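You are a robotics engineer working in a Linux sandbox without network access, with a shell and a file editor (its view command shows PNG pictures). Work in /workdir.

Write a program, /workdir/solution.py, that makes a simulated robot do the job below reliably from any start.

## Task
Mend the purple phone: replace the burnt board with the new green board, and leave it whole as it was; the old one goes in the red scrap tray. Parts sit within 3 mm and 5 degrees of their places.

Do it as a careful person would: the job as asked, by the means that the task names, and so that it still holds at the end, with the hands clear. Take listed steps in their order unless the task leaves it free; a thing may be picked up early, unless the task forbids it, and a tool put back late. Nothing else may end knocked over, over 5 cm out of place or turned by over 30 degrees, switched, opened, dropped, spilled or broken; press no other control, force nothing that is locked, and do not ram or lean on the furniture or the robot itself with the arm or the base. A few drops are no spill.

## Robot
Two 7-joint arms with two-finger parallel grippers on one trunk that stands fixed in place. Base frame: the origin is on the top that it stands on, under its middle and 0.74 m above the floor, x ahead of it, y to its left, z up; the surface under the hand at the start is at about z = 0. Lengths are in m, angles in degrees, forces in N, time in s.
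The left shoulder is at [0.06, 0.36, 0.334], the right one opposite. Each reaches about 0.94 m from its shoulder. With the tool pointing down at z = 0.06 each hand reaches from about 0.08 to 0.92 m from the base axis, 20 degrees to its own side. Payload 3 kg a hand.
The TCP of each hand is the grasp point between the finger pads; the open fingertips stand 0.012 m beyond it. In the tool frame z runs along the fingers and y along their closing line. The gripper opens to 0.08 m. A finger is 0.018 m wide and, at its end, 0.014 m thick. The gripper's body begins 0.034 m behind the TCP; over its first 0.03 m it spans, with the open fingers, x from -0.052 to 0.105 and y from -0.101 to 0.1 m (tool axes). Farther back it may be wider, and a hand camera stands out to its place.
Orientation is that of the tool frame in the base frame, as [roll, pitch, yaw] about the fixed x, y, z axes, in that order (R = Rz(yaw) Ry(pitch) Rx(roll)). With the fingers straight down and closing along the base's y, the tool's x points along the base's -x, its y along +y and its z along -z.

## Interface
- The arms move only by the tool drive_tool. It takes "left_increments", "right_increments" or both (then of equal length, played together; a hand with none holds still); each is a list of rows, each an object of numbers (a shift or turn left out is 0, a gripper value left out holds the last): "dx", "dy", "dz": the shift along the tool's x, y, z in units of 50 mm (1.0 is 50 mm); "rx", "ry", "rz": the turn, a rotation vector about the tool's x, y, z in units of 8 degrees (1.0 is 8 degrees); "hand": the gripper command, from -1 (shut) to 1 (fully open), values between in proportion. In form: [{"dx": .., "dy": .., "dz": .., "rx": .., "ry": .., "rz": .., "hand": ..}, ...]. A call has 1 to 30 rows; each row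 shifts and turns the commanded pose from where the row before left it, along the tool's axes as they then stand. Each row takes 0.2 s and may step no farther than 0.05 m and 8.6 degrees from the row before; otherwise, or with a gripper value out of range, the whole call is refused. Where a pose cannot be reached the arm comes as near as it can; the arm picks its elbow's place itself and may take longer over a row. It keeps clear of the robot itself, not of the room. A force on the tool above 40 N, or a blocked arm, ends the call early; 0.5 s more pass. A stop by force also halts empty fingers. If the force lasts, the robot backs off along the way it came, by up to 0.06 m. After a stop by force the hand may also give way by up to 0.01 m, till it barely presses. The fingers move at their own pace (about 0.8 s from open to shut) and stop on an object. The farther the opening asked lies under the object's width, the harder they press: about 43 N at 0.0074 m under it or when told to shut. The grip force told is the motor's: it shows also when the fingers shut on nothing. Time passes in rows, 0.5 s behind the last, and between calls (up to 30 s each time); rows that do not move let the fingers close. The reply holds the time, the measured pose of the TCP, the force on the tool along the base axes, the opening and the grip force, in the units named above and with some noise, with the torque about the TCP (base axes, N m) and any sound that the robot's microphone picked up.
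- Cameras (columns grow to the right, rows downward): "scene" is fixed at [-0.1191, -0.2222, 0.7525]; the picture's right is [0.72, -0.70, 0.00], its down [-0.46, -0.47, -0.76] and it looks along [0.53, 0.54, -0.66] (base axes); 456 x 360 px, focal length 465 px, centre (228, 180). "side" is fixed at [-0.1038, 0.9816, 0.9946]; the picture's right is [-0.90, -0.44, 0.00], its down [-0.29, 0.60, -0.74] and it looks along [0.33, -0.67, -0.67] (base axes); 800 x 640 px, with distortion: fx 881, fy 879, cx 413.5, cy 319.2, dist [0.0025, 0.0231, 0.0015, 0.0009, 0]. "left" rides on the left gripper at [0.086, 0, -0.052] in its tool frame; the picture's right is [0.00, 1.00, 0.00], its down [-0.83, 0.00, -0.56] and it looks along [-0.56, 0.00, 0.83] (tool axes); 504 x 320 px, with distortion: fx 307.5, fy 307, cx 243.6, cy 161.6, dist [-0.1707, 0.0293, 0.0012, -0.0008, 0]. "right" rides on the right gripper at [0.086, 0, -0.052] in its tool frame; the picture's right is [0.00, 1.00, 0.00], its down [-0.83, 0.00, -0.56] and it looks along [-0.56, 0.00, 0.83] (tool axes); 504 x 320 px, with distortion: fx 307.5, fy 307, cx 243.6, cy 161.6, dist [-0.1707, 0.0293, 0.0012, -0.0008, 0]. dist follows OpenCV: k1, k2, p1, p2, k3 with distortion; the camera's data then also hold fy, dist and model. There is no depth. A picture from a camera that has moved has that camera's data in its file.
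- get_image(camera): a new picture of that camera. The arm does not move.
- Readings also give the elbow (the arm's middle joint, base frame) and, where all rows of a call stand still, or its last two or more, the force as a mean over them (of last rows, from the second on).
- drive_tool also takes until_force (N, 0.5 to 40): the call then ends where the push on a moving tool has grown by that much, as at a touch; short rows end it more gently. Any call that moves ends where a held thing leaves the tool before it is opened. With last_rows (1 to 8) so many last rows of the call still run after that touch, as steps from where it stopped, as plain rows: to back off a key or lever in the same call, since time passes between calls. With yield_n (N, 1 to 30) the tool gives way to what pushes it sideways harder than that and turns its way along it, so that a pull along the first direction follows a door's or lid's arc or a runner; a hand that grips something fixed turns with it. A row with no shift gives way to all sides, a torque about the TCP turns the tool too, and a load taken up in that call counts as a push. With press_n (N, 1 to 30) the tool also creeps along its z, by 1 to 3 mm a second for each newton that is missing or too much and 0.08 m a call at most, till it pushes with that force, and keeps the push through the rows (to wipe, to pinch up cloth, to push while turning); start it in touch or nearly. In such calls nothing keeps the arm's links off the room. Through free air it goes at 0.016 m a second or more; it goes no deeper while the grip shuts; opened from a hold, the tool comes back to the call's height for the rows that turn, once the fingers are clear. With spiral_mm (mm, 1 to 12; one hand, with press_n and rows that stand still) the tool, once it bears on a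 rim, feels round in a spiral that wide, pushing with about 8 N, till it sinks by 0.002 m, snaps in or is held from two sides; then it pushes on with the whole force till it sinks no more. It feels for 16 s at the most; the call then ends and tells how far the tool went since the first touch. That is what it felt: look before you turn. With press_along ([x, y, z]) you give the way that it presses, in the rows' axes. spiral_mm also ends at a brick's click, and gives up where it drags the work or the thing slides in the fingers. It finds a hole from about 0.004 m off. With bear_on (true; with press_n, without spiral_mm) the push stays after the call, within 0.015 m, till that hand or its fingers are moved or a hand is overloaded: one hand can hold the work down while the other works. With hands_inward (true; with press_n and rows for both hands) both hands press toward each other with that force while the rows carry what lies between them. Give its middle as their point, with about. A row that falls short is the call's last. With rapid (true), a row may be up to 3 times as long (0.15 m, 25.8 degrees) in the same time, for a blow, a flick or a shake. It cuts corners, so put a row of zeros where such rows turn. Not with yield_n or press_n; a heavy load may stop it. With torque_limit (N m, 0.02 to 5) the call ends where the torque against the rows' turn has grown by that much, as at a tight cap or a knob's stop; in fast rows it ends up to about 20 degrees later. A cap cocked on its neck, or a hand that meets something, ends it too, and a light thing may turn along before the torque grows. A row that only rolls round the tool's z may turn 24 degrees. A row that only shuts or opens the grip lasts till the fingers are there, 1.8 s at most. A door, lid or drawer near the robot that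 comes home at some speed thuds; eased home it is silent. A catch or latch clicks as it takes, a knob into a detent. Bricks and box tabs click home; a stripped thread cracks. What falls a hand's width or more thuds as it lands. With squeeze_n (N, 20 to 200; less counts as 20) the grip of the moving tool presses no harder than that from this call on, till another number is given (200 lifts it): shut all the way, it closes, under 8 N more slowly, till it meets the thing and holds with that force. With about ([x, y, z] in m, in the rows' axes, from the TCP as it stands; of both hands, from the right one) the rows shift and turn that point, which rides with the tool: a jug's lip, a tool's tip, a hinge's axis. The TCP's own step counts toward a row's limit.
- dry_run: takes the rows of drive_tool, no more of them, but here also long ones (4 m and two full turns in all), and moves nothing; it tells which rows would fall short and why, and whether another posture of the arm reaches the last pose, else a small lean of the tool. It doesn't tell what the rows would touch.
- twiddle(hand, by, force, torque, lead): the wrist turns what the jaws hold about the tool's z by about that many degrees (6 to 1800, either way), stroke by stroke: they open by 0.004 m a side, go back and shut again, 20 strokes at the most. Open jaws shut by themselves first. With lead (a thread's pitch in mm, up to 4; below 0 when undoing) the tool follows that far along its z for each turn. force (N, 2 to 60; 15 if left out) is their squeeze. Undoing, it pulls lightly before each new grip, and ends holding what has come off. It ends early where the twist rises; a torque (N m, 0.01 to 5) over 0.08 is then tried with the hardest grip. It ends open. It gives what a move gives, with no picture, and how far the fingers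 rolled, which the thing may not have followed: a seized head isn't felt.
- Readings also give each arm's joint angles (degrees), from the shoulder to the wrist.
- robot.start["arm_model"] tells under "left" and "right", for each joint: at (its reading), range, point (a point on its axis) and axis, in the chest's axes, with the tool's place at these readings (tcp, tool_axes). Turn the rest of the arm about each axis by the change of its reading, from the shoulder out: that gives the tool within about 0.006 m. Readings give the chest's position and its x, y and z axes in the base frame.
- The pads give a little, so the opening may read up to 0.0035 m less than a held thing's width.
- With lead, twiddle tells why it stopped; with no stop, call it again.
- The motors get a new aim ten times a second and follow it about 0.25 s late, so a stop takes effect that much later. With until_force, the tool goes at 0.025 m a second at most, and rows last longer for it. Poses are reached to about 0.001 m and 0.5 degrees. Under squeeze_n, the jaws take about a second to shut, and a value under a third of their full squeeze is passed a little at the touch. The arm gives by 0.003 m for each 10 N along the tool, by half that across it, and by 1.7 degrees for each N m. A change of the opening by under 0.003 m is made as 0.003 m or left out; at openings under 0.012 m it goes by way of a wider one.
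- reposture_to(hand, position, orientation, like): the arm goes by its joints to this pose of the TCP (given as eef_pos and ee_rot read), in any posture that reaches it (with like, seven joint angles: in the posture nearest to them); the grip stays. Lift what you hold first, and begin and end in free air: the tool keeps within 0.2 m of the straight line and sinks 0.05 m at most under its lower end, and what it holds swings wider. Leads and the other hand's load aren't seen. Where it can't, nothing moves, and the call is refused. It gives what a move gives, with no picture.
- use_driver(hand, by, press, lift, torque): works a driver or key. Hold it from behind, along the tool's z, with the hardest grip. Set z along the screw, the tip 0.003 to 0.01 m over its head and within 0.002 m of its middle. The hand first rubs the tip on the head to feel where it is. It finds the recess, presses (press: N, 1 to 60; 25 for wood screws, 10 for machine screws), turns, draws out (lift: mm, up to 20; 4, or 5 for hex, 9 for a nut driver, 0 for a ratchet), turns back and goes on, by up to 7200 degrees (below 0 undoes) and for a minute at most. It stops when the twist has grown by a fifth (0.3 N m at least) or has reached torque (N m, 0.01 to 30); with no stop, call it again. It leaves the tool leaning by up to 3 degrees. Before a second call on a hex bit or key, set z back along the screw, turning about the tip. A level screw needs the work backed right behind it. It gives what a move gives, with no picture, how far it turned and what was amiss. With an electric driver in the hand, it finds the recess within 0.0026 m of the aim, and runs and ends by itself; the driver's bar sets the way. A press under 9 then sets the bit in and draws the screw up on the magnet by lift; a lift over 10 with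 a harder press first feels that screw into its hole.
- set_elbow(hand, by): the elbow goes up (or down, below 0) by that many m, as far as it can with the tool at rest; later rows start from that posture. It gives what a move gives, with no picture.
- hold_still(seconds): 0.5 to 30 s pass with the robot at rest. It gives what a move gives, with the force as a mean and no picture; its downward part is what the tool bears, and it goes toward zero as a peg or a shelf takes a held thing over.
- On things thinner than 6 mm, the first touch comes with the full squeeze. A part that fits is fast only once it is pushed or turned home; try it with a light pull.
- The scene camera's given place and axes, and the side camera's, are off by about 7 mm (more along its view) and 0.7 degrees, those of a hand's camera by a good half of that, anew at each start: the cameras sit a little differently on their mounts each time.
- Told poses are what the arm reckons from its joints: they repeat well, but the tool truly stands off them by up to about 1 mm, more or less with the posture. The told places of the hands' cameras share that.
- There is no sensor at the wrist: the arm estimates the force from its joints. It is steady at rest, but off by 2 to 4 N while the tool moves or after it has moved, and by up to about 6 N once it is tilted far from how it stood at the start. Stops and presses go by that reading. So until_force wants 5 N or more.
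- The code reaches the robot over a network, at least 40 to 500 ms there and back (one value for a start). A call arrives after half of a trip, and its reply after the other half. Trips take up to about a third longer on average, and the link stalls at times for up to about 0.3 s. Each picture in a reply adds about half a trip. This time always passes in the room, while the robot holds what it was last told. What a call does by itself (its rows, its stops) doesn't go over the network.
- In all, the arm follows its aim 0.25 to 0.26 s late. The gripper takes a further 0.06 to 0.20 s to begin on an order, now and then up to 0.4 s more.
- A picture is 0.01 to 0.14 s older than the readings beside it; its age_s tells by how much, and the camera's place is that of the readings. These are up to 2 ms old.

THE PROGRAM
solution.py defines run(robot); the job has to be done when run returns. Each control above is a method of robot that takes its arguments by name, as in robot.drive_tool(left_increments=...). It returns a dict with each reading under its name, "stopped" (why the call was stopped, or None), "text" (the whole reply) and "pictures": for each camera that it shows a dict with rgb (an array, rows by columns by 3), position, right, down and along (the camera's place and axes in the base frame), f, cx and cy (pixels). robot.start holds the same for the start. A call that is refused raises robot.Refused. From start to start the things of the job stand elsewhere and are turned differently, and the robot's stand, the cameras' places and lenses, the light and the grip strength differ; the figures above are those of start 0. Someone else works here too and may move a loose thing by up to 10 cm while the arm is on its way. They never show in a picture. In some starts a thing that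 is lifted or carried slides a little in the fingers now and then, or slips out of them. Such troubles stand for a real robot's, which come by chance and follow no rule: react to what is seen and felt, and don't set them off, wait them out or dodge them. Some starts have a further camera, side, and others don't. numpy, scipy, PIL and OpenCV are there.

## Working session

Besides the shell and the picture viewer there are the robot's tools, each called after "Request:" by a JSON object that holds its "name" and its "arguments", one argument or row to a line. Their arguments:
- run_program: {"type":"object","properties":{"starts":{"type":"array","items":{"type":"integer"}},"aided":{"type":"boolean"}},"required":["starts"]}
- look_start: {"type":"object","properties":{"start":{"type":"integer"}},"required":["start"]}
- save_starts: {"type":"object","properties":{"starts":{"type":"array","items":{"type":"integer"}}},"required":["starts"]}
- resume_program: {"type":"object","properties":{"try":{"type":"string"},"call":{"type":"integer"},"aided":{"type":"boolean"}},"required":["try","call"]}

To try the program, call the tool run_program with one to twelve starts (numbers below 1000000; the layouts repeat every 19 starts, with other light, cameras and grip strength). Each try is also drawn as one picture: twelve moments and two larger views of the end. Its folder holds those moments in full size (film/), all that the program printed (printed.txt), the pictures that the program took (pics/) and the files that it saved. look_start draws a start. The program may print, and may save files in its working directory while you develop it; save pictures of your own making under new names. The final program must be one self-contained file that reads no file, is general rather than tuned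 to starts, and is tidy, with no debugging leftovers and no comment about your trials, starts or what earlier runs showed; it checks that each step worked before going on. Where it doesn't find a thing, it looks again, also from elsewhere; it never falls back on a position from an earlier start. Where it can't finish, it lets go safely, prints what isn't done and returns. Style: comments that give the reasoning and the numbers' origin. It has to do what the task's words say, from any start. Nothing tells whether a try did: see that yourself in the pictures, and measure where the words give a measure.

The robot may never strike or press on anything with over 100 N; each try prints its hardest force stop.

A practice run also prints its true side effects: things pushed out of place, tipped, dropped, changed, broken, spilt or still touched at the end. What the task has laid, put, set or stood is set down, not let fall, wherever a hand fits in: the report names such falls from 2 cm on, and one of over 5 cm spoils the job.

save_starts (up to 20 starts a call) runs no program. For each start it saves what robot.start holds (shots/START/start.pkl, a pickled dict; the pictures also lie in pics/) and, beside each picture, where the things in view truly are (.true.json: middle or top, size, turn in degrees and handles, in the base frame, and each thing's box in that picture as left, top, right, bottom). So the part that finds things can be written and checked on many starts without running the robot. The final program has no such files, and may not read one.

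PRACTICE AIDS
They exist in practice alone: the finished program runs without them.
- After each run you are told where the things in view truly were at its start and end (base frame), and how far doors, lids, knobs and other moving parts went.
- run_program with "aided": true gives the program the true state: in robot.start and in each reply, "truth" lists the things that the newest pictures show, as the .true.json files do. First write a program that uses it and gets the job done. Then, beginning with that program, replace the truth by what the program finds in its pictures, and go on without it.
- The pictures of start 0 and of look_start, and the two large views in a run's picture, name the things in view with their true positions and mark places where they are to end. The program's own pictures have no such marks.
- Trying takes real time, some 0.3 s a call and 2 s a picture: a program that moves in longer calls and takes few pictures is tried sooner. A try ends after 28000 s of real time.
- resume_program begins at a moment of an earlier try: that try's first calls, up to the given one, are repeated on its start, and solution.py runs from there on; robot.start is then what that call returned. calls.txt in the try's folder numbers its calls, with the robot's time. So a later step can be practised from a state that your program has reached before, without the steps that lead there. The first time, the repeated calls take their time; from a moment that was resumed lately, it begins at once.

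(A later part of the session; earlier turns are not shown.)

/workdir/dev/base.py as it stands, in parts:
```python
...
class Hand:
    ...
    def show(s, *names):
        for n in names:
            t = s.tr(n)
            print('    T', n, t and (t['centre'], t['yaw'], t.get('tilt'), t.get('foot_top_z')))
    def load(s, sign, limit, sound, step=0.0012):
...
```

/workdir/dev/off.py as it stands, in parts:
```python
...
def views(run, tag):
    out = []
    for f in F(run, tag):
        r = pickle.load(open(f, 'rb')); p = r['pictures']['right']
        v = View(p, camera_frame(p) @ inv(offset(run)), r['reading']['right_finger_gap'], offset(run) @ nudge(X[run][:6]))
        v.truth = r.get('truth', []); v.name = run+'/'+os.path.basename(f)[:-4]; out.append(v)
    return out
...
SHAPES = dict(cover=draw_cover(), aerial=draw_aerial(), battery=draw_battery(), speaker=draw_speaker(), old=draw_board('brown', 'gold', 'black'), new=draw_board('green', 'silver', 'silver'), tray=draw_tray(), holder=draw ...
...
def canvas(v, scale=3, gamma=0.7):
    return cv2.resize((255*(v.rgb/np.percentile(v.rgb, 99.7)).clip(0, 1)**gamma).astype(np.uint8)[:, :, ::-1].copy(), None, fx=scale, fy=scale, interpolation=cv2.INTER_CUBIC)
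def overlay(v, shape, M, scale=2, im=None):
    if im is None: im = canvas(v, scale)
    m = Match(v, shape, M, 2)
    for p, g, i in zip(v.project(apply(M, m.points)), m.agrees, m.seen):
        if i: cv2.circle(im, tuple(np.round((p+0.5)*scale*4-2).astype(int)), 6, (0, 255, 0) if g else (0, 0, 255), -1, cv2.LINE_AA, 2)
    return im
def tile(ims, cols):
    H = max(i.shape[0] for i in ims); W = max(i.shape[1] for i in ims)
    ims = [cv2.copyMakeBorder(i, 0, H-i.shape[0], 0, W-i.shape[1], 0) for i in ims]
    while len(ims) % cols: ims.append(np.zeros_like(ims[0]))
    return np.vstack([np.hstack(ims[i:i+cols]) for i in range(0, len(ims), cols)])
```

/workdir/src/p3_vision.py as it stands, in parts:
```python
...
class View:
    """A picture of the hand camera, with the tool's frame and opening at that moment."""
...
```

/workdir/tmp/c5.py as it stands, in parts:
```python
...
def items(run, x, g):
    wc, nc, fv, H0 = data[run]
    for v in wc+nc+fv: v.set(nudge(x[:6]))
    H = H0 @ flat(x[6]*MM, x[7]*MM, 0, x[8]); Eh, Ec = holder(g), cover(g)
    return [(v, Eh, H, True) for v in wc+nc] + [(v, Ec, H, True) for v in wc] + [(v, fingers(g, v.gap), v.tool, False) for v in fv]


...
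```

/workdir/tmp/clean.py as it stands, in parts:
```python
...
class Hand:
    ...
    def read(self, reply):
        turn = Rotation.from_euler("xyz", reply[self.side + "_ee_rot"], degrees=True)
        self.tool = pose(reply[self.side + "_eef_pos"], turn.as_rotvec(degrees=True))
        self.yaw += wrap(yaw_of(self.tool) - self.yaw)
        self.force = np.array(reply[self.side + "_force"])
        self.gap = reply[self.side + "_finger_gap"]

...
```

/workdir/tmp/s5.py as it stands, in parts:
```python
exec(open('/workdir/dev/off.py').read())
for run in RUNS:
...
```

```bash
cd /workdir; cut -c1-250 runs/017_start2/log.txt | sed 's/stopped in row [0-9]* (right hand): //; s/the force on the tool changed by as much as was asked; the/touch/'
```

```text
  14.7   #1 get_ready search phone 0.80 [323.3 149.3 0.0 yaw 0.0 tilt 0.0] d  T ([0.329, 0.15, 0.019], 0.0, 0)
  14.7 CALIBRATE
  26.3     mount [-1.7  1.1  8.7 -0.3  0.2 -0.4] [324.3 148.6 0.6 yaw 0.0 tilt 0.0]
  26.3   #1 get_ready search scrap tray 1.00 [378.8 305.4 0.6 yaw 0.2 tilt 0.0] d  T ([0.38, 0.305, 0.01], 0.0, 0)
  26.3   #1 get_ready search new board -0.39 [392.7 -80.1 14.1 yaw -90.0 tilt 0.0] d  T ([0.246, 0.309, 0.016], -5.0, 0)
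  26.3   #1 get_ready search new board -0.39 [399.2 -87.3 0.6 yaw -90.0 tilt 0.0] d  T ([0.246, 0.309, 0.016], -5.0, 0)
  26.3   #1 get_ready search new board -0.40 [226.4 119.5 34.6 yaw 11.1 tilt 0.0] d  T ([0.246, 0.309, 0.016], -5.0, 0)
  26.3   #2 get_ready search new board 0.88 [237.3 307.8 14.1 yaw -5.1 tilt 0.0] d  T ([0.246, 0.309, 0.016], -5.0, 0)
  26.3 TAKE back cover
  50.2   #8 take/approach see phone 0.97 [324.4 148.4 0.3 yaw 0.1 tilt 0.1] d [ 0.1 -0.1 -0.3  0.1  0.   0. ] T ([0.329, 0.15, 0.019], 0.0, 0)
  53.5   #9 take/approach see phone 0.86 [324.4 148.6 0.2 yaw 0.1 tilt 0.1] d [-0.1  0.2 -0.1 -0.  -0.   0.1] T ([0.329, 0.15, 0.019], 0.0, 0)
  58.8     heard: pop -> open 1
  58.8   #10 take see back cover 0.97 [325.8 146.6 43.4 yaw 0.2 tilt 0.2] d [ 0.6 -1.  -0.1  0.2  0.3 -0.3] T ([0.326, 0.148, 0.048], 0.0, 0)
  58.8     gap 57.4 hold [-0.6  1.   0.1 -0.2 -0.3  0.3] F [-0.3 -1.8 -0.8]
  58.8 LAY_ASIDE back cover
  60.5   #11 lay_aside/carry see back cover 0.97 [383.7 33.9 43.8 yaw 0.1 tilt 0.4] d [ 0.  -0.  -0.2  0.2  0.1 -0.1] T ([0.384, 0.036, 0.049], 0.0, 0)
  64.8     stop: touch  [383.8 34.9 13.6 yaw 0.5 tilt 0.3] F [-0.9 -1.9  1.9] gap 0.0574
  64.8     release at [383.8 34.9 13.6 yaw 0.5 tilt 0.3] part-seat [  59.9 -114.8  -30.1    0.2    0.1    0. ] hold [-0.8 -1.1  0.2 -0.4  0.4  0.3]
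  68.5   #12 lay_aside/set_down see back cover 1.00 [384.3 34.0 0.0 yaw 0.2 tilt 0.1] d [-0.4  0.3  0.  -0.  -0.1  0.1] T ([0.385, 0.036, 0.005], 0.0, 0)
  68.5 TAKE aerial
  71.7   #13 take/approach see phone 0.96 [323.8 147.2 0.7 yaw 0.3 tilt 0.2] d [-0.5 -1.4  0.4  0.   0.1  0.2] T ([0.329, 0.149, 0.019], 0.0, 0)
  74.9   #14 take/approach see phone 1.00 [324.4 147.1 0.4 yaw 0.6 tilt 0.1] d [ 0.6 -0.  -0.2 -0.  -0.1  0.3] T ([0.329, 0.149, 0.019], 0.0, 0)
  76.5     heard: pop -> open 2
  79.7   #15 take see aerial 0.98 [274.9 145.5 43.9 yaw 0.5 tilt 0.8] d [ 0.6 -1.  -0.8  0.1 -0.9  0.1] T ([0.276, 0.147, 0.047], 0.0, 0)
  79.7     gap 52.2 hold [-0.6  1.   0.8 -0.1  0.9 -0.1] F [ 0.3 -2.1 -1.8]
  79.7 LAY_ASIDE aerial
  81.2   #16 lay_aside/carry see aerial 1.00 [285.5 31.4 45.3 yaw 0.4 tilt 0.5] d [ 0.  -0.  -0.  -0.1 -0.2 -0.1] T ([0.287, 0.033, 0.049], 0.0, 0)
  85.4     stop: touch  [286.2 32.6 14.1 yaw 1.0 tilt 1.0] F [-0.7 -2.1  1.3] gap 0.0522
  85.4     release at [286.2 32.6 14.1 yaw 1.0 tilt 1.0] part-seat [  10.  -115.1  -30.9   -0.    -0.1    0.4] hold [-0.4 -1.   0.8  0.  -1.1  0. ]
  89.6   #17 lay_aside/set_down see aerial 1.00 [286.7 31.9 0.2 yaw 1.1 tilt 0.1] d [ 1.1  0.2  0.  -0.   0.   0.5] T ([0.288, 0.033, 0.004], 1.0, 0)
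  89.6 TAKE battery
  92.1   #18 take/approach see phone 0.80 [324.2 146.5 0.4 yaw 0.5 tilt 0.2] d [-0.3 -0.7 -0.1  0.1 -0.  -0.1] T ([0.329, 0.148, 0.019], 0.0, 0)
  95.3   #19 take/approach see phone 0.96 [324.1 146.2 0.3 yaw 0.4 tilt 0.2] d [-0.1 -0.2 -0.   0.   0.  -0.1] T ([0.329, 0.148, 0.019], 0.0, 0)
  99.5     heard: pop -> open 3
  99.5   #20 take see battery 0.93 [317.8 144.8 44.6 yaw 0.1 tilt 1.5] d [ 0.6 -1.2 -0.2 -1.3 -1.5 -0.3] T ([0.319, 0.147, 0.047], 1.0, 0)
  99.5     gap 43.0 hold [-0.6  1.2  0.2  1.3  1.5  0.3] F [ 0.3 -1.9 -1.3]
  99.5 LAY_ASIDE battery
 101.8   #21 lay_aside/carry see battery 0.91 [410.3 -48.1 44.8 yaw 0.4 tilt 0.5] d [ 0.2  0.1  0.   0.3 -0.2  0.1] T ([0.411, -0.046, 0.048], 1.0, 1)
 105.9     stop: touch  [410.0 -47.5 14.6 yaw 0.6 tilt 2.1] F [ 0.7 -1.5  1.1] gap 0.043
 105.9     release at [410.0 -47.5 14.6 yaw 0.6 tilt 2.1] part-seat [  90.8 -195.3  -30.    -0.2    0.1   -0. ] hold [-0.3 -0.9  0.2  0.9 -1.8  0.2]
 109.6   #22 lay_aside/set_down see battery 1.00 [410.1 -48.3 -0.3 yaw 0.8 tilt 0.2] d [-0.4 -0.2  0.2 -0.  -0.1  0.3] T ([0.411, -0.047, 0.003], 1.0, 0)
 109.6 TAKE speaker
 112.9   #23 take/approach see phone 1.00 [323.3 145.6 0.2 yaw 0.6 tilt 0.2] d [-0.7 -0.7 -0.1 -0.  -0.   0.2] T ([0.328, 0.148, 0.019], 1.0, 0)
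 116.1   #24 take/approach see phone 1.00 [324.1 146.4 0.2 yaw 0.8 tilt 0.2] d [ 0.8  0.8  0.  -0.   0.1  0.2] T ([0.328, 0.148, 0.019], 1.0, 0)
 117.2     heard: pop -> open 4
 120.1   #25 take see speaker 0.99 [280.1 143.7 43.9 yaw 0.8 tilt 0.6] d [ 0.6 -1.  -0.   0.4 -0.3  0.4] T ([0.281, 0.145, 0.046], 1.0, 0)
 120.1     gap 47.3 hold [-7.1  1.  -0.7 -0.4  0.3 -0.4] F [ 0.4 -1.2 -0.7]
 120.1 LAY_ASIDE speaker
 122.5   #26 lay_aside/carry see speaker 0.69 [346.8 -48.9 44.5 yaw 1.0 tilt 2.0] d [ 0.2 -0.  -0.6 -0.1 -2.   0.1] T ([0.348, -0.047, 0.047], 1.0, 0)
 126.7     stop: touch  [344.3 -46.4 13.5 yaw 0.3 tilt 2.2] F [-2.  -0.8 -0.3] gap 0.0473
 126.7     release at [344.3 -46.4 13.5 yaw 0.3 tilt 2.2] part-seat [  63.5 -194.1  -31.5    0.1   -0.2   -0.1] hold [-6.7 -1.  -0.4 -0.2 -2.3 -0.5]
 130.4   #27 lay_aside/set_down see speaker 1.00 [347.0 -47.6 -0.3 yaw 0.4 tilt 0.2] d [ 0.   0.6  0.1  0.  -0.  -0.5] T ([0.348, -0.046, 0.002], 0.0, 0)
 130.4 TAKE burnt board
 133.3   #28 take/approach see phone 1.00 [324.0 145.7 0.3 yaw 0.8 tilt 0.2] d [-0.1 -0.7  0.1 -0.   0.  -0. ] T ([0.328, 0.147, 0.019], 1.0, 0)
 136.5   #29 take/approach see phone 0.98 [324.0 146.0 0.2 yaw 1.2 tilt 0.1] d [-0.   0.3 -0.1 -0.  -0.   0.3] T ([0.328, 0.147, 0.019], 1.0, 0)
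 141.0     heard: pop -> open 5
 141.0   #30 take see burnt board 0.82 [272.1 143.7 44.6 yaw 0.9 tilt 0.1] d [-0.8 -1.   0.  -0.2 -0.2  0.5] T ([0.28, 0.145, 0.047], 1.0, 0)
 141.0     gap 44.8 hold [ 0.8  1.  -0.   0.2  0.2 -0.5] F [ 0.7 -1.3 -1. ]
 141.0 SCRAP burnt board
 143.1   #31 scrap/carry see burnt board 0.81 [371.8 304.9 43.9 yaw 0.4 tilt 0.3] d [ 0.2  0.  -0.1  0.1 -0.  -0.1] T ([0.38, 0.307, 0.046], 1.0, 0)
 143.1   #31 scrap/carry see scrap tray 0.78 [382.0 303.7 0.3 yaw 0.3 tilt 0.1] d [ 3.2 -1.8 -0.3 -0.  -0.   0.1] T ([0.38, 0.305, 0.01], 0.0, 0)
 143.1   #31 scrap/carry search scrap tray 0.77 [379.7 303.6 0.2 yaw 0.1 tilt 0.0] d [-2.4 -0.1 -0.1  0.   0.  -0.2] T ([0.38, 0.305, 0.01], 0.0, 0)
 147.7     stop: touch  [373.5 305.2 17.1 yaw -0.4 tilt 0.2] F [ 0.4 -1.1  0. ] gap 0.0448
 147.7     release at [373.5 305.2 17.1 yaw -0.4 tilt 0.2] part-seat [103.  157.3 -27.5   0.   -0.2  -1.2] hold [ 0.7 -0.9  0.1  0.1 -0.2 -0.4]
 150.2   #32 scrap/set_down see burnt board 0.92 [372.3 303.4 4.1 yaw 0.1 tilt 0.0] d [-0.4 -0.2 -0.  -0.   0.   0.1] T ([0.38, 0.305, 0.007], 0.0, 0)
 150.2 TAKE new board
 150.2     dry: right hand would fall short: row 1, 2 (row 1: the arm would meet the other arm; short by 0.038 m and 1.0 degrees; no clear posture reaches the last pose from here; it does with the tool turned by [3.0
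 164.0   #33 take/approach see new board 0.79 [239.2 308.5 14.0 yaw -4.9 tilt 0.0] d [ 1.8  0.8 -0.1  0.  -0.   0.2] T ([0.246, 0.309, 0.016], -5.0, 0)
 164.0   #33 take/approach search new board 0.80 [238.9 308.5 13.6 yaw -4.9 tilt 0.0] d [-0.3  0.  -0.4  0.   0.  -0. ] T ([0.246, 0.309, 0.016], -5.0, 0)
 169.0   #34 take/approach see new board 0.73 [239.3 308.6 13.5 yaw -5.0 tilt 0.0] d [ 0.3  0.2 -0.1  0.   0.  -0.1] T ([0.246, 0.309, 0.016], -5.0, 0)
 171.5   #35 take see new board 0.72 [238.3 308.4 43.7 yaw -5.2 tilt 0.5] d [ 1.   1.1 -1.3 -0.1  0.5 -0.3] T ([0.245, 0.308, 0.046], -5.0, 0)
 171.5     gap 44.8 hold [  -1.    -1.1    1.3    0.7    0.2 -179.7] F [-0.3 -2.3 -0.4]
 171.5 INSERT new board
 173.4   #36 insert/carry see new board 0.76 [272.1 143.8 45.5 yaw 0.9 tilt 0.4] d [-0.1  0.1 -0.1  0.4  0.1 -0.2] T ([0.279, 0.145, 0.048], 1.0, 0)
 173.4   #36 insert/carry see phone -0.55 [329.3 145.7 0.4 yaw 1.3 tilt 0.1] d  T ([0.328, 0.146, 0.019], 1.0, 0)
 173.4   #36 insert/carry search phone -0.67 [265.6 144.2 0.3 yaw 1.5 tilt 0.1] d  T ([0.328, 0.146, 0.019], 1.0, 0)
 173.4   #36 insert/carry search phone -0.71 [265.6 144.5 -0.0 yaw 1.6 tilt 1.1] d  T ([0.328, 0.146, 0.019], 1.0, 0)
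 173.4 HUNT phone
 185.6   #37 insert/sight/hunt search phone 0.83 [322.7 144.6 0.3 yaw 1.3 tilt 0.0] d [-1.3 -1.4  0.1 -0.1 -0.1  0.1] T ([0.328, 0.146, 0.019], 1.0, 0)
 185.6 LAY_ASIDE new board
 197.0   #38 insert/lay_aside/carry see new board 0.73 [285.7 -52.3 43.9 yaw 1.9 tilt 0.4] d [-0.7 -0.2 -0.4 -0.5  0.2  0.5] T ([0.293, -0.051, 0.047], 2.0, 1)
 201.2     stop: touch  [287.5 -52.2 14.5 yaw -178.6 tilt 0.7] F [ 0.  -0.9  0.7] gap 0.0448
 201.2     release at [287.5 -52.2 14.5 yaw -178.6 tilt 0.7] part-seat [  11.8 -195.   -31.5   -0.     0.1    0.1] hold [  0.4  -1.    1.7  -1.2   0.4 180. ]
 204.9   #39 insert/lay_aside/set_down see new board 0.80 [286.9 -52.0 0.3 yaw 1.3 tilt 0.0] d [-0.3 -0.7  0.  -0.   0.   0. ] T ([0.294, -0.051, 0.003], 1.0, 0)
new board: it had to be gripped anew; trying again
 206.0 TAKE new board
 216.8   #40 take/approach see new board 1.00 [286.2 -53.2 0.3 yaw 1.2 tilt 0.0] d [-0.7 -1.2  0.  -0.  -0.  -0.1] T ([0.294, -0.051, 0.003], 1.0, 0)
 221.6   #41 take/approach see new board 1.00 [287.1 -53.4 0.3 yaw 0.9 tilt 0.0] d [ 0.9 -0.2  0.   0.   0.  -0.3] T ([0.294, -0.051, 0.003], 1.0, 0)
 224.9   #42 take see new board 1.00 [286.1 -54.6 43.8 yaw 0.9 tilt 0.0] d [ 0.3 -1.  -0.6 -0.2 -0.2  0.1] T ([0.294, -0.053, 0.046], 1.0, 0)
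 224.9     gap 44.8 hold [-0.3  1.   0.6  0.2  0.2 -0.1] F [-0.3 -2.8 -0.8]
 224.9 INSERT new board
 227.0   #43 insert/carry see new board 1.00 [270.7 142.6 44.3 yaw 1.4 tilt 0.1] d [ 0.  -0.  -0.   0.  -0.1  0.1] T ([0.278, 0.144, 0.047], 1.0, 0)
 227.0   #43 insert/carry see phone 1.00 [323.3 144.4 0.2 yaw 1.6 tilt 0.0] d [ 0.6 -0.2 -0.1  0.  -0.   0.3] T ([0.328, 0.146, 0.019], 1.0, 0)
 228.9   #44 insert see new board 0.99 [271.9 142.2 40.1 yaw 2.0 tilt 0.1] d [ 0.1 -0.  -0.   0.  -0.   0. ] T ([0.28, 0.144, 0.043], 2.0, 0)
 228.9   #44 insert see phone 0.98 [323.3 144.3 0.4 yaw 1.4 tilt 0.1] d [-0.  -0.1  0.2  0.   0.1 -0.2] T ([0.328, 0.146, 0.019], 1.0, 0)
 229.7   #45 insert see new board 0.96 [271.3 143.6 39.9 yaw 1.4 tilt 0.5] d [-0.   0.   0.   0.  -0.1 -0. ] T ([0.279, 0.145, 0.043], 2.0, 0)
 229.7   #45 insert see phone 1.00 [323.2 144.5 0.4 yaw 1.4 tilt 0.1] d [-0.1  0.2 -0.   0.  -0.   0. ] T ([0.328, 0.146, 0.019], 1.0, 0)
 230.6   #46 insert see new board 0.99 [272.3 142.7 40.9 yaw 1.1 tilt 0.5] d [ 0.   0.  -0.   0.   0.1  0.1] T ([0.28, 0.145, 0.044], 1.0, 1)
 230.6   #46 insert see phone 1.00 [323.4 144.5 0.4 yaw 1.6 tilt 0.0] d [ 0.3 -0.   0.  -0.   0.   0.2] T ([0.328, 0.146, 0.019], 1.0, 0)
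 233.6     stop: touch [272.6 144.2 46.0 yaw 1.3 tilt 0.3] F [-0.4 -0.9  0.9] gap 0.0448
 240.5     heard: snap -> open 4
 242.4     press 24 from z 46.0 0.0:[0, 0, 2] -0.1:[-1, -1, 5] -0.1:[0, 0, 6] -0.2:[0, -2, 11] -0.1:[-1, -3, 14] -0.2:[-3, -3, 16] -0.3:[-1, -2, 17] -0.8:[-1, -3, 18] -1.4:[-1, -1, 20] -1.4:[3, 5, 6] -1.4:[1, 5, 2]
 242.4     release at [272.1 144.2 44.6 yaw 1.1 tilt 0.4] part-seat [-0.1  0.3 -0.5  0.2 -0.  -0.2] hold [-0.3 -1.   0.7  0.1 -0.3 -0.3]
 246.5   #47 insert/press_home see phone 0.98 [323.6 144.7 0.4 yaw 1.7 tilt 0.1] d [ 0.2  0.2  0.  -0.   0.   0.1] T ([0.328, 0.146, 0.019], 1.0, 0)
 246.5   #47 insert/press_home see new board 0.80 [272.2 143.1 31.6 yaw 1.4 tilt 0.0] d [-0.5 -0.   0.1 -0.  -0.1 -0.2] T ([0.28, 0.145, 0.034], 2.0, 0)
 246.5 TAKE speaker
 249.4   #48 take/approach see speaker 1.00 [347.3 -47.4 -0.2 yaw 0.4 tilt 0.2] d [ 0.3  0.2  0.1  0.  -0.   0.1] T ([0.348, -0.046, 0.002], 0.0, 0)
 254.0   #49 take/approach see speaker 1.00 [347.2 -48.0 -0.3 yaw 0.6 tilt 0.2] d [-0.1 -0.6 -0.   0.   0.   0.1] T ([0.348, -0.046, 0.002], 0.0, 0)
 256.8   #50 take see speaker 0.76 [346.5 -48.6 45.0 yaw 0.5 tilt 1.0] d [-0.5 -1.   0.2  0.1 -1.2 -0. ] T ([0.348, -0.047, 0.047], 0.0, 1)
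 256.8     gap 47.3 hold [ 0.5  1.  -0.2 -0.1  1.2  0. ] F [ 0.1 -1.3  0.2]
 256.8 INSERT speaker
 258.9   #51 insert/carry see speaker 1.00 [279.6 142.7 43.8 yaw 1.7 tilt 0.7] d [-0.  -0.  -0.   0.1  0.7  0.1] T ([0.281, 0.145, 0.046], 2.0, 1)
 258.9   #51 insert/carry see phone 0.92 [323.3 144.5 0.4 yaw 1.6 tilt 0.1] d [-0.3 -0.2 -0.1  0.1 -0.  -0.1] T ([0.328, 0.146, 0.019], 1.0, 0)
 260.6   #52 insert see speaker 1.00 [280.4 143.7 41.5 yaw 1.5 tilt 0.3] d [-0.1 -0.   0.   0.1  0.1  0.1] T ([0.281, 0.145, 0.044], 1.0, 0)
 260.6   #52 insert see phone 1.00 [323.8 145.3 0.3 yaw 1.7 tilt 0.1] d [ 0.6  0.8 -0.1 -0.   0.   0.1] T ([0.328, 0.146, 0.019], 1.0, 0)
 263.9     stop: touch [284.9 145.4 46.4 yaw 1.3 tilt 0.5] F [ 1.5 -4.1  2.8] gap 0.0473
 269.2     heard: snap -> open 3
 271.2     heard: pop -> open 4
 271.2     press 24 from z 46.4 -0.1:[0, 0, 1] -0.2:[0, -1, 3] -1.0:[-2, -1, 5] -1.0:[-1, -1, 8] -1.0:[0, -3, 10] -1.1:[-2, -3, 12] -1.1:[0, -3, 17] -1.1:[0, 3, 4] -0.7:[0, 2, 2]
 271.2     release at [284.5 144.9 45.7 yaw 1.4 tilt 0.3] part-seat [-0.6 -0.2  0.1  0.1 -0.  -0.1] hold [ 0.7 -1.1 -0.2 -0.2 -0.3 -0.2]
 274.5   #53 insert/press_home see phone 0.97 [323.6 144.3 0.2 yaw 1.4 tilt 0.1] d [-0.2 -1.  -0.1  0.  -0.  -0.3] T ([0.328, 0.146, 0.019], 1.0, 0)
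 274.5   #53 insert/press_home see speaker 0.90 [279.9 143.4 32.1 yaw 1.5 tilt 0.1] d [-0.3  0.2 -0.1 -0.   0.   0.1] T ([0.281, 0.145, 0.035], 1.0, 0)
 279.2     heard: snap -> open 3
 279.2     stop: touch  [279.4 143.1 48.9 yaw 1.7 tilt 0.2] F [-0.8 -2.1  1.7] gap 0.0
 292.5     press 30 from z 48.9 -0.1:[0, 0, 2] -0.1:[-1, -2, 4] -0.1:[-2, -4, 10] -0.1:[-3, -1, 11] -0.1:[-1, -3, 13] -0.1:[0, -1, 14] -0.2:[-1, -2, 17] -0.2:[-1, -3, 19] -0.2:[-2, -1, 23] -0.2:[-1, -3, 26] -0.2:[-2, 0, 27] -0.2:[0, -3, 29] -0.2:[-2,
 296.4   #54 insert/press_home see phone 0.99 [323.4 144.6 0.5 yaw 1.4 tilt 0.1] d [-0.2  0.2  0.3 -0.   0.   0. ] T ([0.328, 0.146, 0.019], 1.0, 0)
 296.4   #54 insert/press_home see speaker 0.91 [279.9 143.4 32.5 yaw 1.4 tilt 0.1] d [-0.1  0.   0.   0.  -0.  -0.1] T ([0.281, 0.145, 0.035], 1.0, 0)
 296.4 TAKE battery
 300.4   #55 take/approach see battery 1.00 [410.3 -48.1 -0.1 yaw 0.7 tilt 0.2] d [ 0.3  0.1  0.2  0.  -0.  -0. ] T ([0.411, -0.047, 0.003], 1.0, 0)
 305.2   #56 take/approach see battery 1.00 [410.5 -48.5 0.3 yaw 0.7 tilt 0.3] d [ 0.1 -0.3  0.4  0.  -0.   0. ] T ([0.411, -0.047, 0.003], 1.0, 0)
 307.9   #57 take see battery 0.95 [409.7 -49.2 44.1 yaw 1.1 tilt 1.4] d [-0.6 -0.9 -0.1  0.5 -1.1  0.4] T ([0.411, -0.048, 0.047], 1.0, 0)
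 307.9     gap 43.0 hold [ 0.6  0.9  0.1 -0.5  1.1 -0.4] F [ 0.5 -2.4 -0.7]
 307.9 INSERT battery
 310.1   #58 insert/carry see battery 0.93 [317.2 144.7 45.3 yaw 0.7 tilt 0.3] d [-0.1 -0.2  0.  -0.7 -0.  -0.6] T ([0.318, 0.147, 0.048], 1.0, 1)
 310.1   #58 insert/carry see phone 0.88 [323.6 144.6 0.5 yaw 1.5 tilt 0.2] d [ 0.2  0.  -0.   0.1 -0.   0.1] T ([0.328, 0.146, 0.019], 1.0, 0)
 312.0   #59 insert see battery 0.95 [317.5 143.9 41.0 yaw 1.5 tilt 0.3] d [-0.  -0.1  0.  -0.2 -0.  -0.2] T ([0.318, 0.146, 0.044], 2.0, 2)
 312.0   #59 insert see phone 0.72 [324.1 144.5 0.3 yaw 1.5 tilt 0.2] d [ 0.5 -0.1 -0.2  0.  -0.  -0. ] T ([0.328, 0.146, 0.019], 1.0, 0)
 314.9     stop: touch [319.0 145.6 47.1 yaw 1.9 tilt 1.2] F [-1.3 -1.8  1.4] gap 0.043
 320.2     heard: snap -> open 2
 321.4     press 24 from z 47.1 -0.1:[0, 0, 1] -0.2:[-1, -1, 4] -0.3:[-1, -2, 6] -0.3:[0, 0, 8] -0.6:[-1, -1, 10] -0.7:[-1, -2, 12] -1.8:[-2, -4, 16] -1.8:[3, 5, 2]
 321.4     release at [318.6 145.5 45.3 yaw 1.8 tilt 0.9] part-seat [-0.3  0.2 -0.1 -0.1 -0.4 -0.1] hold [ 0.9 -1.1  0.1  0.4 -1.1  0.4]
 324.9   #60 insert/press_home see phone 0.91 [323.0 144.5 0.2 yaw 1.5 tilt 0.3] d [-1.1  0.1 -0.1  0.1 -0.   0. ] T ([0.328, 0.146, 0.019], 1.0, 0)
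 324.9   #60 insert/press_home see battery 1.00 [317.1 144.4 32.2 yaw 1.8 tilt 0.3] d [ 0.1  0.1 -0.  -0.   0.   0.3] T ([0.318, 0.146, 0.035], 2.0, 0)
 324.9 TAKE aerial
 328.2   #61 take/approach see aerial 1.00 [286.7 31.7 0.2 yaw 1.1 tilt 0.1] d [-0.  -0.2 -0.  -0.   0.   0. ] T ([0.288, 0.033, 0.004], 1.0, 0)
 332.8   #62 take/approach see aerial 0.86 [286.4 31.6 0.2 yaw 1.1 tilt 0.1] d [-0.3 -0.1 -0.  -0.   0.   0. ] T ([0.288, 0.033, 0.004], 1.0, 0)
 336.2   #63 take see aerial 1.00 [286.0 30.1 44.3 yaw 0.9 tilt 0.8] d [-0.5 -1.  -0.6 -0.1 -0.7  0. ] T ([0.287, 0.032, 0.048], 1.0, 0)
 336.2     gap 52.2 hold [ 0.5  1.   0.6  0.1  0.7 -0. ] F [-0.6 -1.9 -1.3]
 336.2 INSERT aerial
 337.6   #64 insert/carry see aerial 0.99 [273.4 142.9 44.4 yaw 1.8 tilt 0.5] d [ 0.1 -0.  -0.1  0.  -0.2  0. ] T ([0.275, 0.145, 0.048], 2.0, 1)
 337.6   #64 insert/carry see phone 1.00 [323.2 144.0 0.2 yaw 1.6 tilt 0.3] d [ 0.2 -0.6  0.1 -0.   0.1  0. ] T ([0.328, 0.146, 0.019], 1.0, 0)
 339.3   #65 insert see aerial 0.99 [274.4 142.6 41.0 yaw 1.7 tilt 0.3] d [-0.1 -0.   0.  -0.1  0.2 -0.1] T ([0.276, 0.144, 0.044], 2.0, 1)
 339.3   #65 insert see phone 0.98 [323.4 144.8 0.2 yaw 1.6 tilt 0.2] d [ 0.2  0.8 -0.  -0.1 -0.   0.1] T ([0.328, 0.146, 0.019], 1.0, 0)
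 340.1   #66 insert see aerial 0.97 [274.2 142.6 40.7 yaw 1.3 tilt 0.5] d [ 0.   0.   0.   0.   0.1 -0. ] T ([0.276, 0.144, 0.044], 1.0, 1)
 340.1   #66 insert see phone 0.95 [323.5 144.3 0.3 yaw 1.4 tilt 0.3] d [ 0.1 -0.5  0.1  0.   0.  -0.2] T ([0.328, 0.146, 0.019], 1.0, 0)
 343.2     stop: touch [275.0 144.6 46.3 yaw 1.4 tilt 0.9] F [-1.1 -2.   1.4] gap 0.0522
 346.2     heard: snap -> open 1
 347.8     press 24 from z 46.3 -0.2:[1, 0, 1] -0.4:[1, 0, 2] -0.8:[2, 0, 4] -1.5:[0, -3, 7] -1.4:[-1, 0, 4] -1.4:[-1, 1, 2]
 347.8     release at [274.4 144.3 44.9 yaw 1.4 tilt 0.7] part-seat [-0.6  0.4 -0.1 -0.  -0.  -0.1] hold [ 0.5 -1.   0.6  0.1 -0.6  0.1]
 350.9   #67 insert/press_home see phone 1.00 [323.5 144.4 0.3 yaw 1.4 tilt 0.3] d [ 0.   0.1  0.  -0.  -0.  -0. ] T ([0.328, 0.146, 0.019], 1.0, 0)
 350.9   #67 insert/press_home see aerial 0.91 [274.4 143.2 31.4 yaw 1.6 tilt 0.2] d [-0.2  0.1  0.  -0.  -0.   0.2] T ([0.275, 0.145, 0.035], 1.0, 0)
 350.9 TAKE back cover
 353.8   #68 take/approach see back cover 0.99 [384.3 33.8 0.1 yaw 0.2 tilt 0.1] d [ 0.  -0.1  0.1 -0.  -0.  -0. ] T ([0.385, 0.036, 0.005], 0.0, 0)
 358.4   #69 take/approach see back cover 0.99 [384.4 34.0 0.2 yaw 0.2 tilt 0.1] d [ 0.1  0.2  0.   0.  -0.  -0. ] T ([0.385, 0.036, 0.005], 0.0, 0)
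 361.7   #70 take see back cover 0.99 [384.1 32.6 43.7 yaw 0.3 tilt 0.4] d [ 0.7 -1.  -0.1  0.3  0.2  0.1] T ([0.385, 0.035, 0.049], 0.0, 0)
 361.7     gap 57.4 hold [-0.7  1.   0.1 -0.3 -0.2 -0.1] F [ 1.1 -0.4 -1.2]
 361.7 INSERT back cover
 363.4   #71 insert/carry see back cover 0.99 [323.7 144.4 45.1 yaw 1.3 tilt 0.5] d [-0.  -0.1  0.2 -0.2 -0.1 -0. ] T ([0.324, 0.146, 0.05], 1.0, 0)
 363.4   #71 insert/carry see phone 0.98 [323.0 144.7 0.3 yaw 1.5 tilt 0.3] d [-0.5  0.3  0.   0.   0.   0.1] T ([0.328, 0.146, 0.019], 1.0, 0)
 365.2   #72 insert see back cover 1.00 [322.8 144.4 39.7 yaw 1.3 tilt 0.3] d [-0.  -0.1 -0.   0.1  0.  -0.1] T ([0.323, 0.146, 0.045], 1.0, 0)
 365.2   #72 insert see phone 0.71 [323.4 144.8 0.2 yaw 1.6 tilt 0.3] d [ 0.3  0.  -0.1  0.  -0.   0.1] T ([0.328, 0.146, 0.019], 1.0, 0)
 368.2     stop: touch [322.4 145.8 44.3 yaw 1.7 tilt 0.1] F [-1.  -0.9  1. ] gap 0.0574
 375.2     heard: snap -> open 0
 378.1     press 24 from z 44.3 0.0:[0, 0, 2] -0.1:[0, -1, 4] -0.1:[0, 0, 6] -0.1:[-1, -2, 11] -0.1:[-1, -3, 13] -0.1:[0, -1, 14] -0.1:[-1, -2, 17] -0.2:[-2, -3, 19] -1.0:[-2, -4, 23] -0.9:[2, 5, 4] -0.9:[1, 4, 3] -0.9:[2, 6, 0]
 378.1     release at [322.9 145.6 43.4 yaw 1.6 tilt 0.2] part-seat [ 0.2 -0.1 -0.3 -0.1 -0.1 -0. ] hold [-0.6 -1.1 -0.  -0.2  0.1 -0. ]
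 382.1   #73 insert/press_home see phone 0.84 [323.3 144.3 0.1 yaw 1.5 tilt 0.4] d [-0.1 -0.5 -0.1  0.  -0.  -0.1] T ([0.328, 0.146, 0.019], 1.0, 0)
 382.1   #73 insert/press_home see back cover 1.00 [323.5 144.3 30.0 yaw 1.7 tilt 0.3] d [ 0.2  0.2 -0.2 -0.1  0.   0.2] T ([0.324, 0.146, 0.035], 2.0, 0)
The phone is whole with its new board, and the burnt one is in the scrap tray.
```

View /workdir/runs/017_start2/film.png

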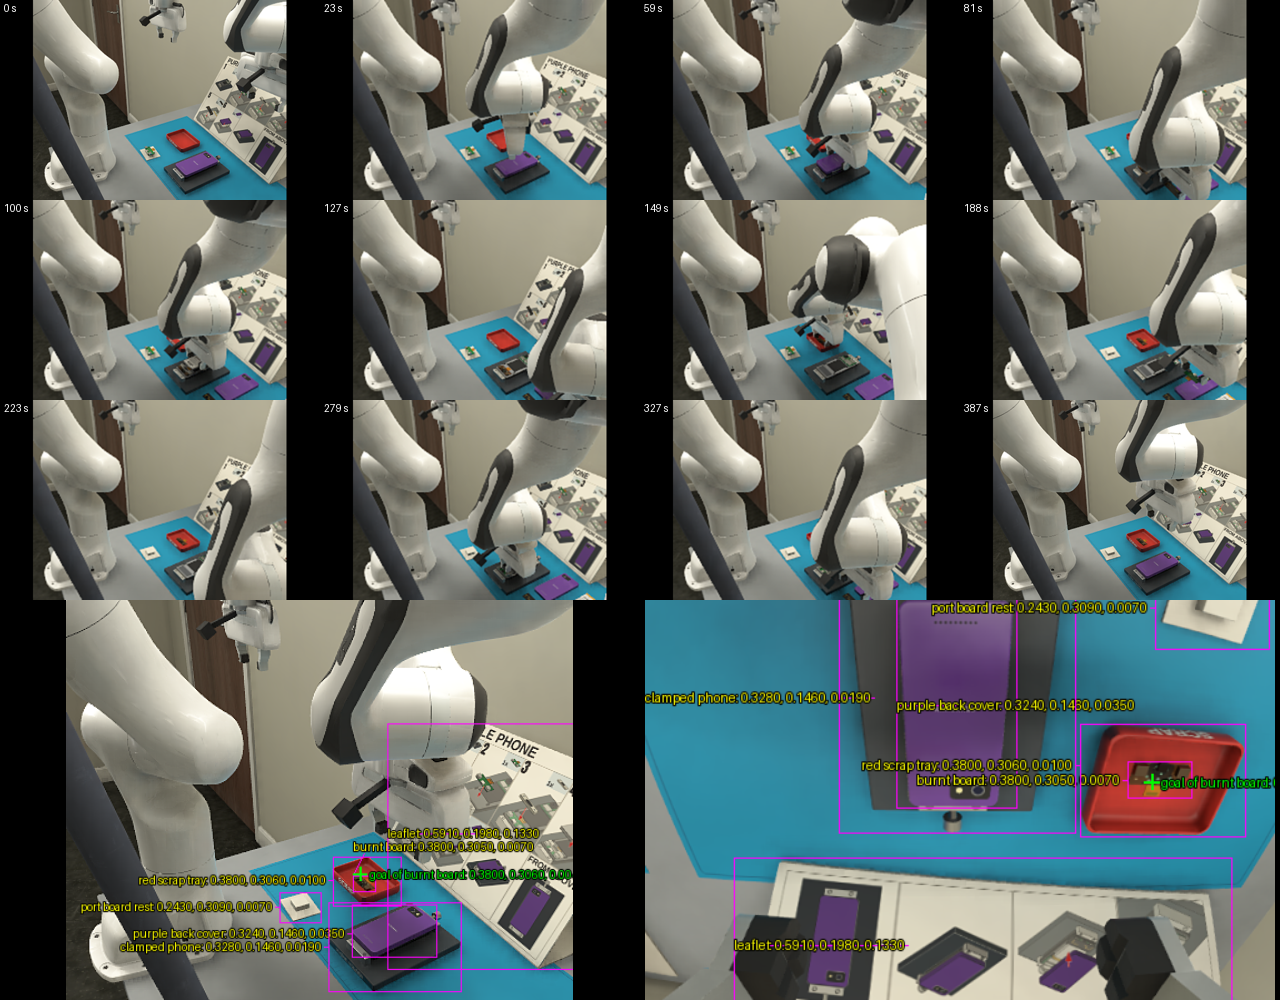

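```bash
cd /workdir; cat > dev/lg.sh <<'EOF'
#!/bin/sh
# lg.sh run pattern before after
sed 's/stopped in row [0-9]* (right hand): //; s/the force on the tool changed by as much as was asked; the/touch/' /workdir/runs/$1/log.txt | grep -E -B${3:-5} -A${4:-8} "${2:-trying again|Stopped}" | cut -c1-${5:-210}
EOF
chmod +x dev/lg.sh; dev/lg.sh 017_start0; echo; dev/lg.sh 017_start4; grep -h " gap .* hold" runs/017_start[04]/log.txt | cut -c1-80; grep -h mount runs/017*/log.txt
cat >> dev/off.py <<'EOF'
def logged(run):
    """views of a run of the real program"""
    recs = pickle.load(open('/workdir/runs/%s/views.pkl' % run, 'rb'))
    files = sorted(glob.glob('/workdir/runs/%s/pics/*_right.png' % run), key=lambda f: int(os.path.basename(f).split('_')[0]))[1:]
    out = {}
    for r, f in zip(recs, files):
        v = View(dict(r['lens'], rgb=cv2.imread(f)[:, :, ::-1]), r['tool'], r['gap'], r['mount']); v.rec = r; v.truth = r['truth']; v.file = f; v.mount = r['mount']
        out[r['n']] = v
    assert len(recs) == len(files), (len(recs), len(files))
    return out
KEY = {'back cover': 'cover', 'aerial': 'aerial', 'battery': 'battery', 'speaker': 'speaker', 'burnt board': 'old', 'new board': 'new', 'scrap tray': 'tray', 'phone': 'holder'}
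EOF
cat > dev/show.py <<'EOF'
# show.py scale cols run:n[,n..] ...  -> tmp/a.png with the last fit of each thing drawn
exec(open('/workdir/dev/off.py').read())
scale=float(sys.argv[1]); ims=[]
for a in sys.argv[3:]:
    run,ns=a.split(':'); V=logged(run)
    for n in ns.split(','):
        v=V[int(n)]; im=canvas(v,scale)
        for name,fr in {f[0]:f[2] for f in v.rec['fits']}.items():
            if fr is not None: overlay(v,SHAPES[KEY[name]],fr,scale,im)
        cv2.putText(im,'%s #%s %s'%(run,n,'/'.join(v.rec['who'])),(5,18),0,0.6,(0,255,255),2); ims.append(im)
cv2.imwrite('/workdir/tmp/a.png',tile(ims,int(sys.argv[2])))
EOF
```

```text
 134.6     heard: pop -> open 4
 134.6   #25 take see speaker 0.94 [281.5 101.5 44.4 yaw -0.3 tilt 0.4] d [-0.   0.8  0.2  0.3 -0.2 -0.2] T ([0.282, 0.1, 0.047], 0.0, 0)
 134.6     gap 47.0 hold [-6.5 -0.8 -1.  -0.3  0.2  0.2] F [ 0.3 -0.6 -0.7]
 134.6 LAY_ASIDE speaker
 137.3   #26 lay_aside/carry see speaker -0.59 [344.7 -94.4 43.4 yaw 0.1 tilt 0.9] d  T ([0.345, -0.095, 0.045], 0.0, 1)
speaker: it is not seen between the fingers; trying again
 138.9 LAY_ASIDE speaker
 140.0   #27 lay_aside/carry see speaker 0.61 [344.9 -93.5 44.3 yaw 0.3 tilt 1.4] d [-0.1  0.   0.3  0.  -1.5  0.3] T ([0.345, -0.095, 0.046], 0.0, 1)
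 145.1     stop: touch  [341.6 -94.4 13.2 yaw -0.1 tilt 1.8] F [-0.4 -0.1  0.6] gap 0.047
 145.1     release at [341.6 -94.4 13.2 yaw -0.1 tilt 1.8] part-seat [  63.  -194.6  -30.7    0.2    0.1    0.1] hold [-6.   0.7 -1.4 -0.3 -1.7 -0.1]
 149.8   #28 lay_aside/set_down see speaker 1.00 [344.5 -93.7 -0.4 yaw -0.2 tilt 0.3] d [ 0.3  0.3  0.  -0.  -0.  -0. ] T ([0.344, -0.095, 0.002], 0.0, 0)
 149.8 TAKE burnt board
 153.9   #29 take/approach see phone 0.92 [324.9 101.0 0.6 yaw -0.1 tilt 0.3] d [ 0.3 -0.1 -0.   0.  -0.   0. ] T ([0.329, 0.1, 0.019], 0.0, 0)
 158.3   #30 take/approach see phone 0.71 [324.8 101.1 0.7 yaw -0.1 tilt 0.3] d [-0.2  0.1  0.1 -0.   0.   0. ] T ([0.329, 0.1, 0.019], 0.0, 0)

 120.0     heard: pop -> open 3
 120.0   #20 take see battery 0.94 [318.6 50.8 44.4 yaw 0.2 tilt 0.5] d [ 0.5  0.9  0.6 -0.3 -0.8  0.1] T ([0.32, 0.05, 0.048], 0.0, 0)
 120.0     gap 42.9 hold [-0.5 -0.9 -0.6  0.3  0.8 -0.1] F [ 0.4 -0.1 -0.9]
 120.0 LAY_ASIDE battery
 122.8     stop: the held thing left the tool; the commanded pose is now the [385.5 -96.9 56.1 yaw 0.3 tilt 1.1] F [-0.2  1.8  1.1] gap 0.0205
battery: it left the fingers; trying again
 125.5 TAKE battery
 128.8   #21 take/approach see battery -0.14 [380.2 -96.9 -0.1 yaw 1.6 tilt 0.0] d  T ([0.372, -0.066, 0.013], 0.0, 0)
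 128.8   #21 take/approach search battery -0.46 [379.9 -60.7 -0.2 yaw 0.5 tilt 0.0] d  T ([0.372, -0.066, 0.013], 0.0, 0)
 128.8   #21 take/approach search battery -0.71 [373.1 -64.8 7.8 yaw 1.2 tilt 2.7] d  T ([0.372, -0.066, 0.013], 0.0, 0)
 128.8   #21 take/approach search battery -0.49 [369.3 -65.5 13.4 yaw 0.6 tilt 0.0] d  T ([0.372, -0.066, 0.013], 0.0, 0)
 128.8   #21 take/approach search battery 1.00 [371.1 -65.2 8.9 yaw 0.4 tilt 0.1] d [-14.5  30.9   9.   -0.1  -0.1   0. ] T ([0.372, -0.066, 0.013], 0.0, 0)
 134.1   #22 take/approach see battery 1.00 [371.1 -65.6 9.1 yaw 0.5 tilt 0.1] d [ 0.1 -0.4  0.2 -0.  -0.   0.1] T ([0.372, -0.066, 0.013], 0.0, 0)
 140.2   #23 take/approach see battery 1.00 [371.2 -65.5 9.3 yaw 0.5 tilt 0.1] d [ 0.1  0.1  0.2  0.  -0.  -0. ] T ([0.372, -0.066, 0.013], 0.0, 0)
  56.1     gap 57.3 hold [ 0.4 -0.8  1.   0.  -0.8  0.2] F [-0.4  0.5 -1.8]
  82.4     gap 52.0 hold [ 1.1 -0.8  0.3 -0.4  0.6 -0.1] F [ 1.2 -0.2 -0.8]
 106.9     gap 42.7 hold [ 0.6 -0.7  0.1  0.2  0.3 -0.1] F [-0.1 -0.9 -1. ]
 134.6     gap 47.0 hold [-6.5 -0.8 -1.  -0.3  0.2  0.2] F [ 0.3 -0.6 -0.7]
 163.7     gap 44.6 hold [ 0.1 -0.8 -0.2  0.  -0.7  0.4] F [-0.2  0.6 -1.3]
 189.1     gap 44.6 hold [-0.6 -0.8  0.3 -0.5 -0.1  0.3] F [ 0.2  0.4 -1.6]
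 234.1     gap 47.0 hold [ 0.2 -0.8 -0.3 -0.2  2.5 -0.2] F [-0.2  0.1 -1. ]
 297.2     gap 42.7 hold [ 0.5 -0.8  0.1  0.2  0.1  0.3] F [-0.7  0.5 -0.9]
 341.4     gap 52.2 hold [ 0.5 -0.8 -0.2  0.1  0.2  0.3] F [ 0.4 -1.  -0.5]
 375.2     gap 57.3 hold [ 0.4 -0.7  0.8  0.2 -0.5 -0.2] F [ 1.3 -0.1 -1.6]
  60.8     gap 57.2 hold [ 0.8 -0.8 -0.6  0.  -0.3 -0.1] F [ 1.  -0.3 -0.7]
  91.4     gap 52.4 hold [-0.1 -0.9 -0.7  0.1  0.9  0.4] F [-0.6  0.2 -1.2]
 120.0     gap 42.9 hold [-0.5 -0.9 -0.6  0.3  0.8 -0.1] F [ 0.4 -0.1 -0.9]
 144.2     gap 42.9 hold [-0.3 -0.9 -0.5 -0.2  0.1 -0.1] F [ 0.2  1.  -1.2]
 174.3     gap 47.3 hold [-6.4 -0.8 -0.8 -0.1 -0.1 -0. ] F [ 0.5  0.1 -0.5]
 204.4     gap 45.1 hold [-0.4 -0.9 -0.8 -0.4 -0.1 -0. ] F [ 0.3  0.8 -1. ]
 233.4     gap 44.8 hold [-0.7 -0.9  0.8  0.2 -0.2  0.5] F [-0.2  0.2 -0.5]
 271.4     gap 47.3 hold [-0.5 -0.8  0.2 -0.3  2.5  0.2] F [ 0.2 -0.7 -1.7]
 332.4     gap 42.9 hold [-0.7 -1.2 -0.7 -0.9  1.2 -0.5] F [-1.2  0.5 -1.4]
 376.3     gap 52.1 hold [-0.1 -0.8  0.1  0.1  0.9  0. ] F [ 0.8  0.1 -1. ]
 413.9     gap 57.2 hold [-0.2 -0.9  0.  -0.6 -0.3 -0. ] F [-0.5 -0.5 -0.2]
  33.6     mount [ 0.7  0.8 -9.3 -0.  -0.1  0. ] [325.0 101.2 0.7 yaw -0.1 tilt 0.0]
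  26.3     mount [-1.7  1.1  8.7 -0.3  0.2 -0.4] [324.3 148.6 0.6 yaw 0.0 tilt 0.0]
  37.6     mount [ 2.3  0.1  1.8 -0.1  0.3  0.1] [324.0 50.5 -0.0 yaw 0.1 tilt 0.1]
```

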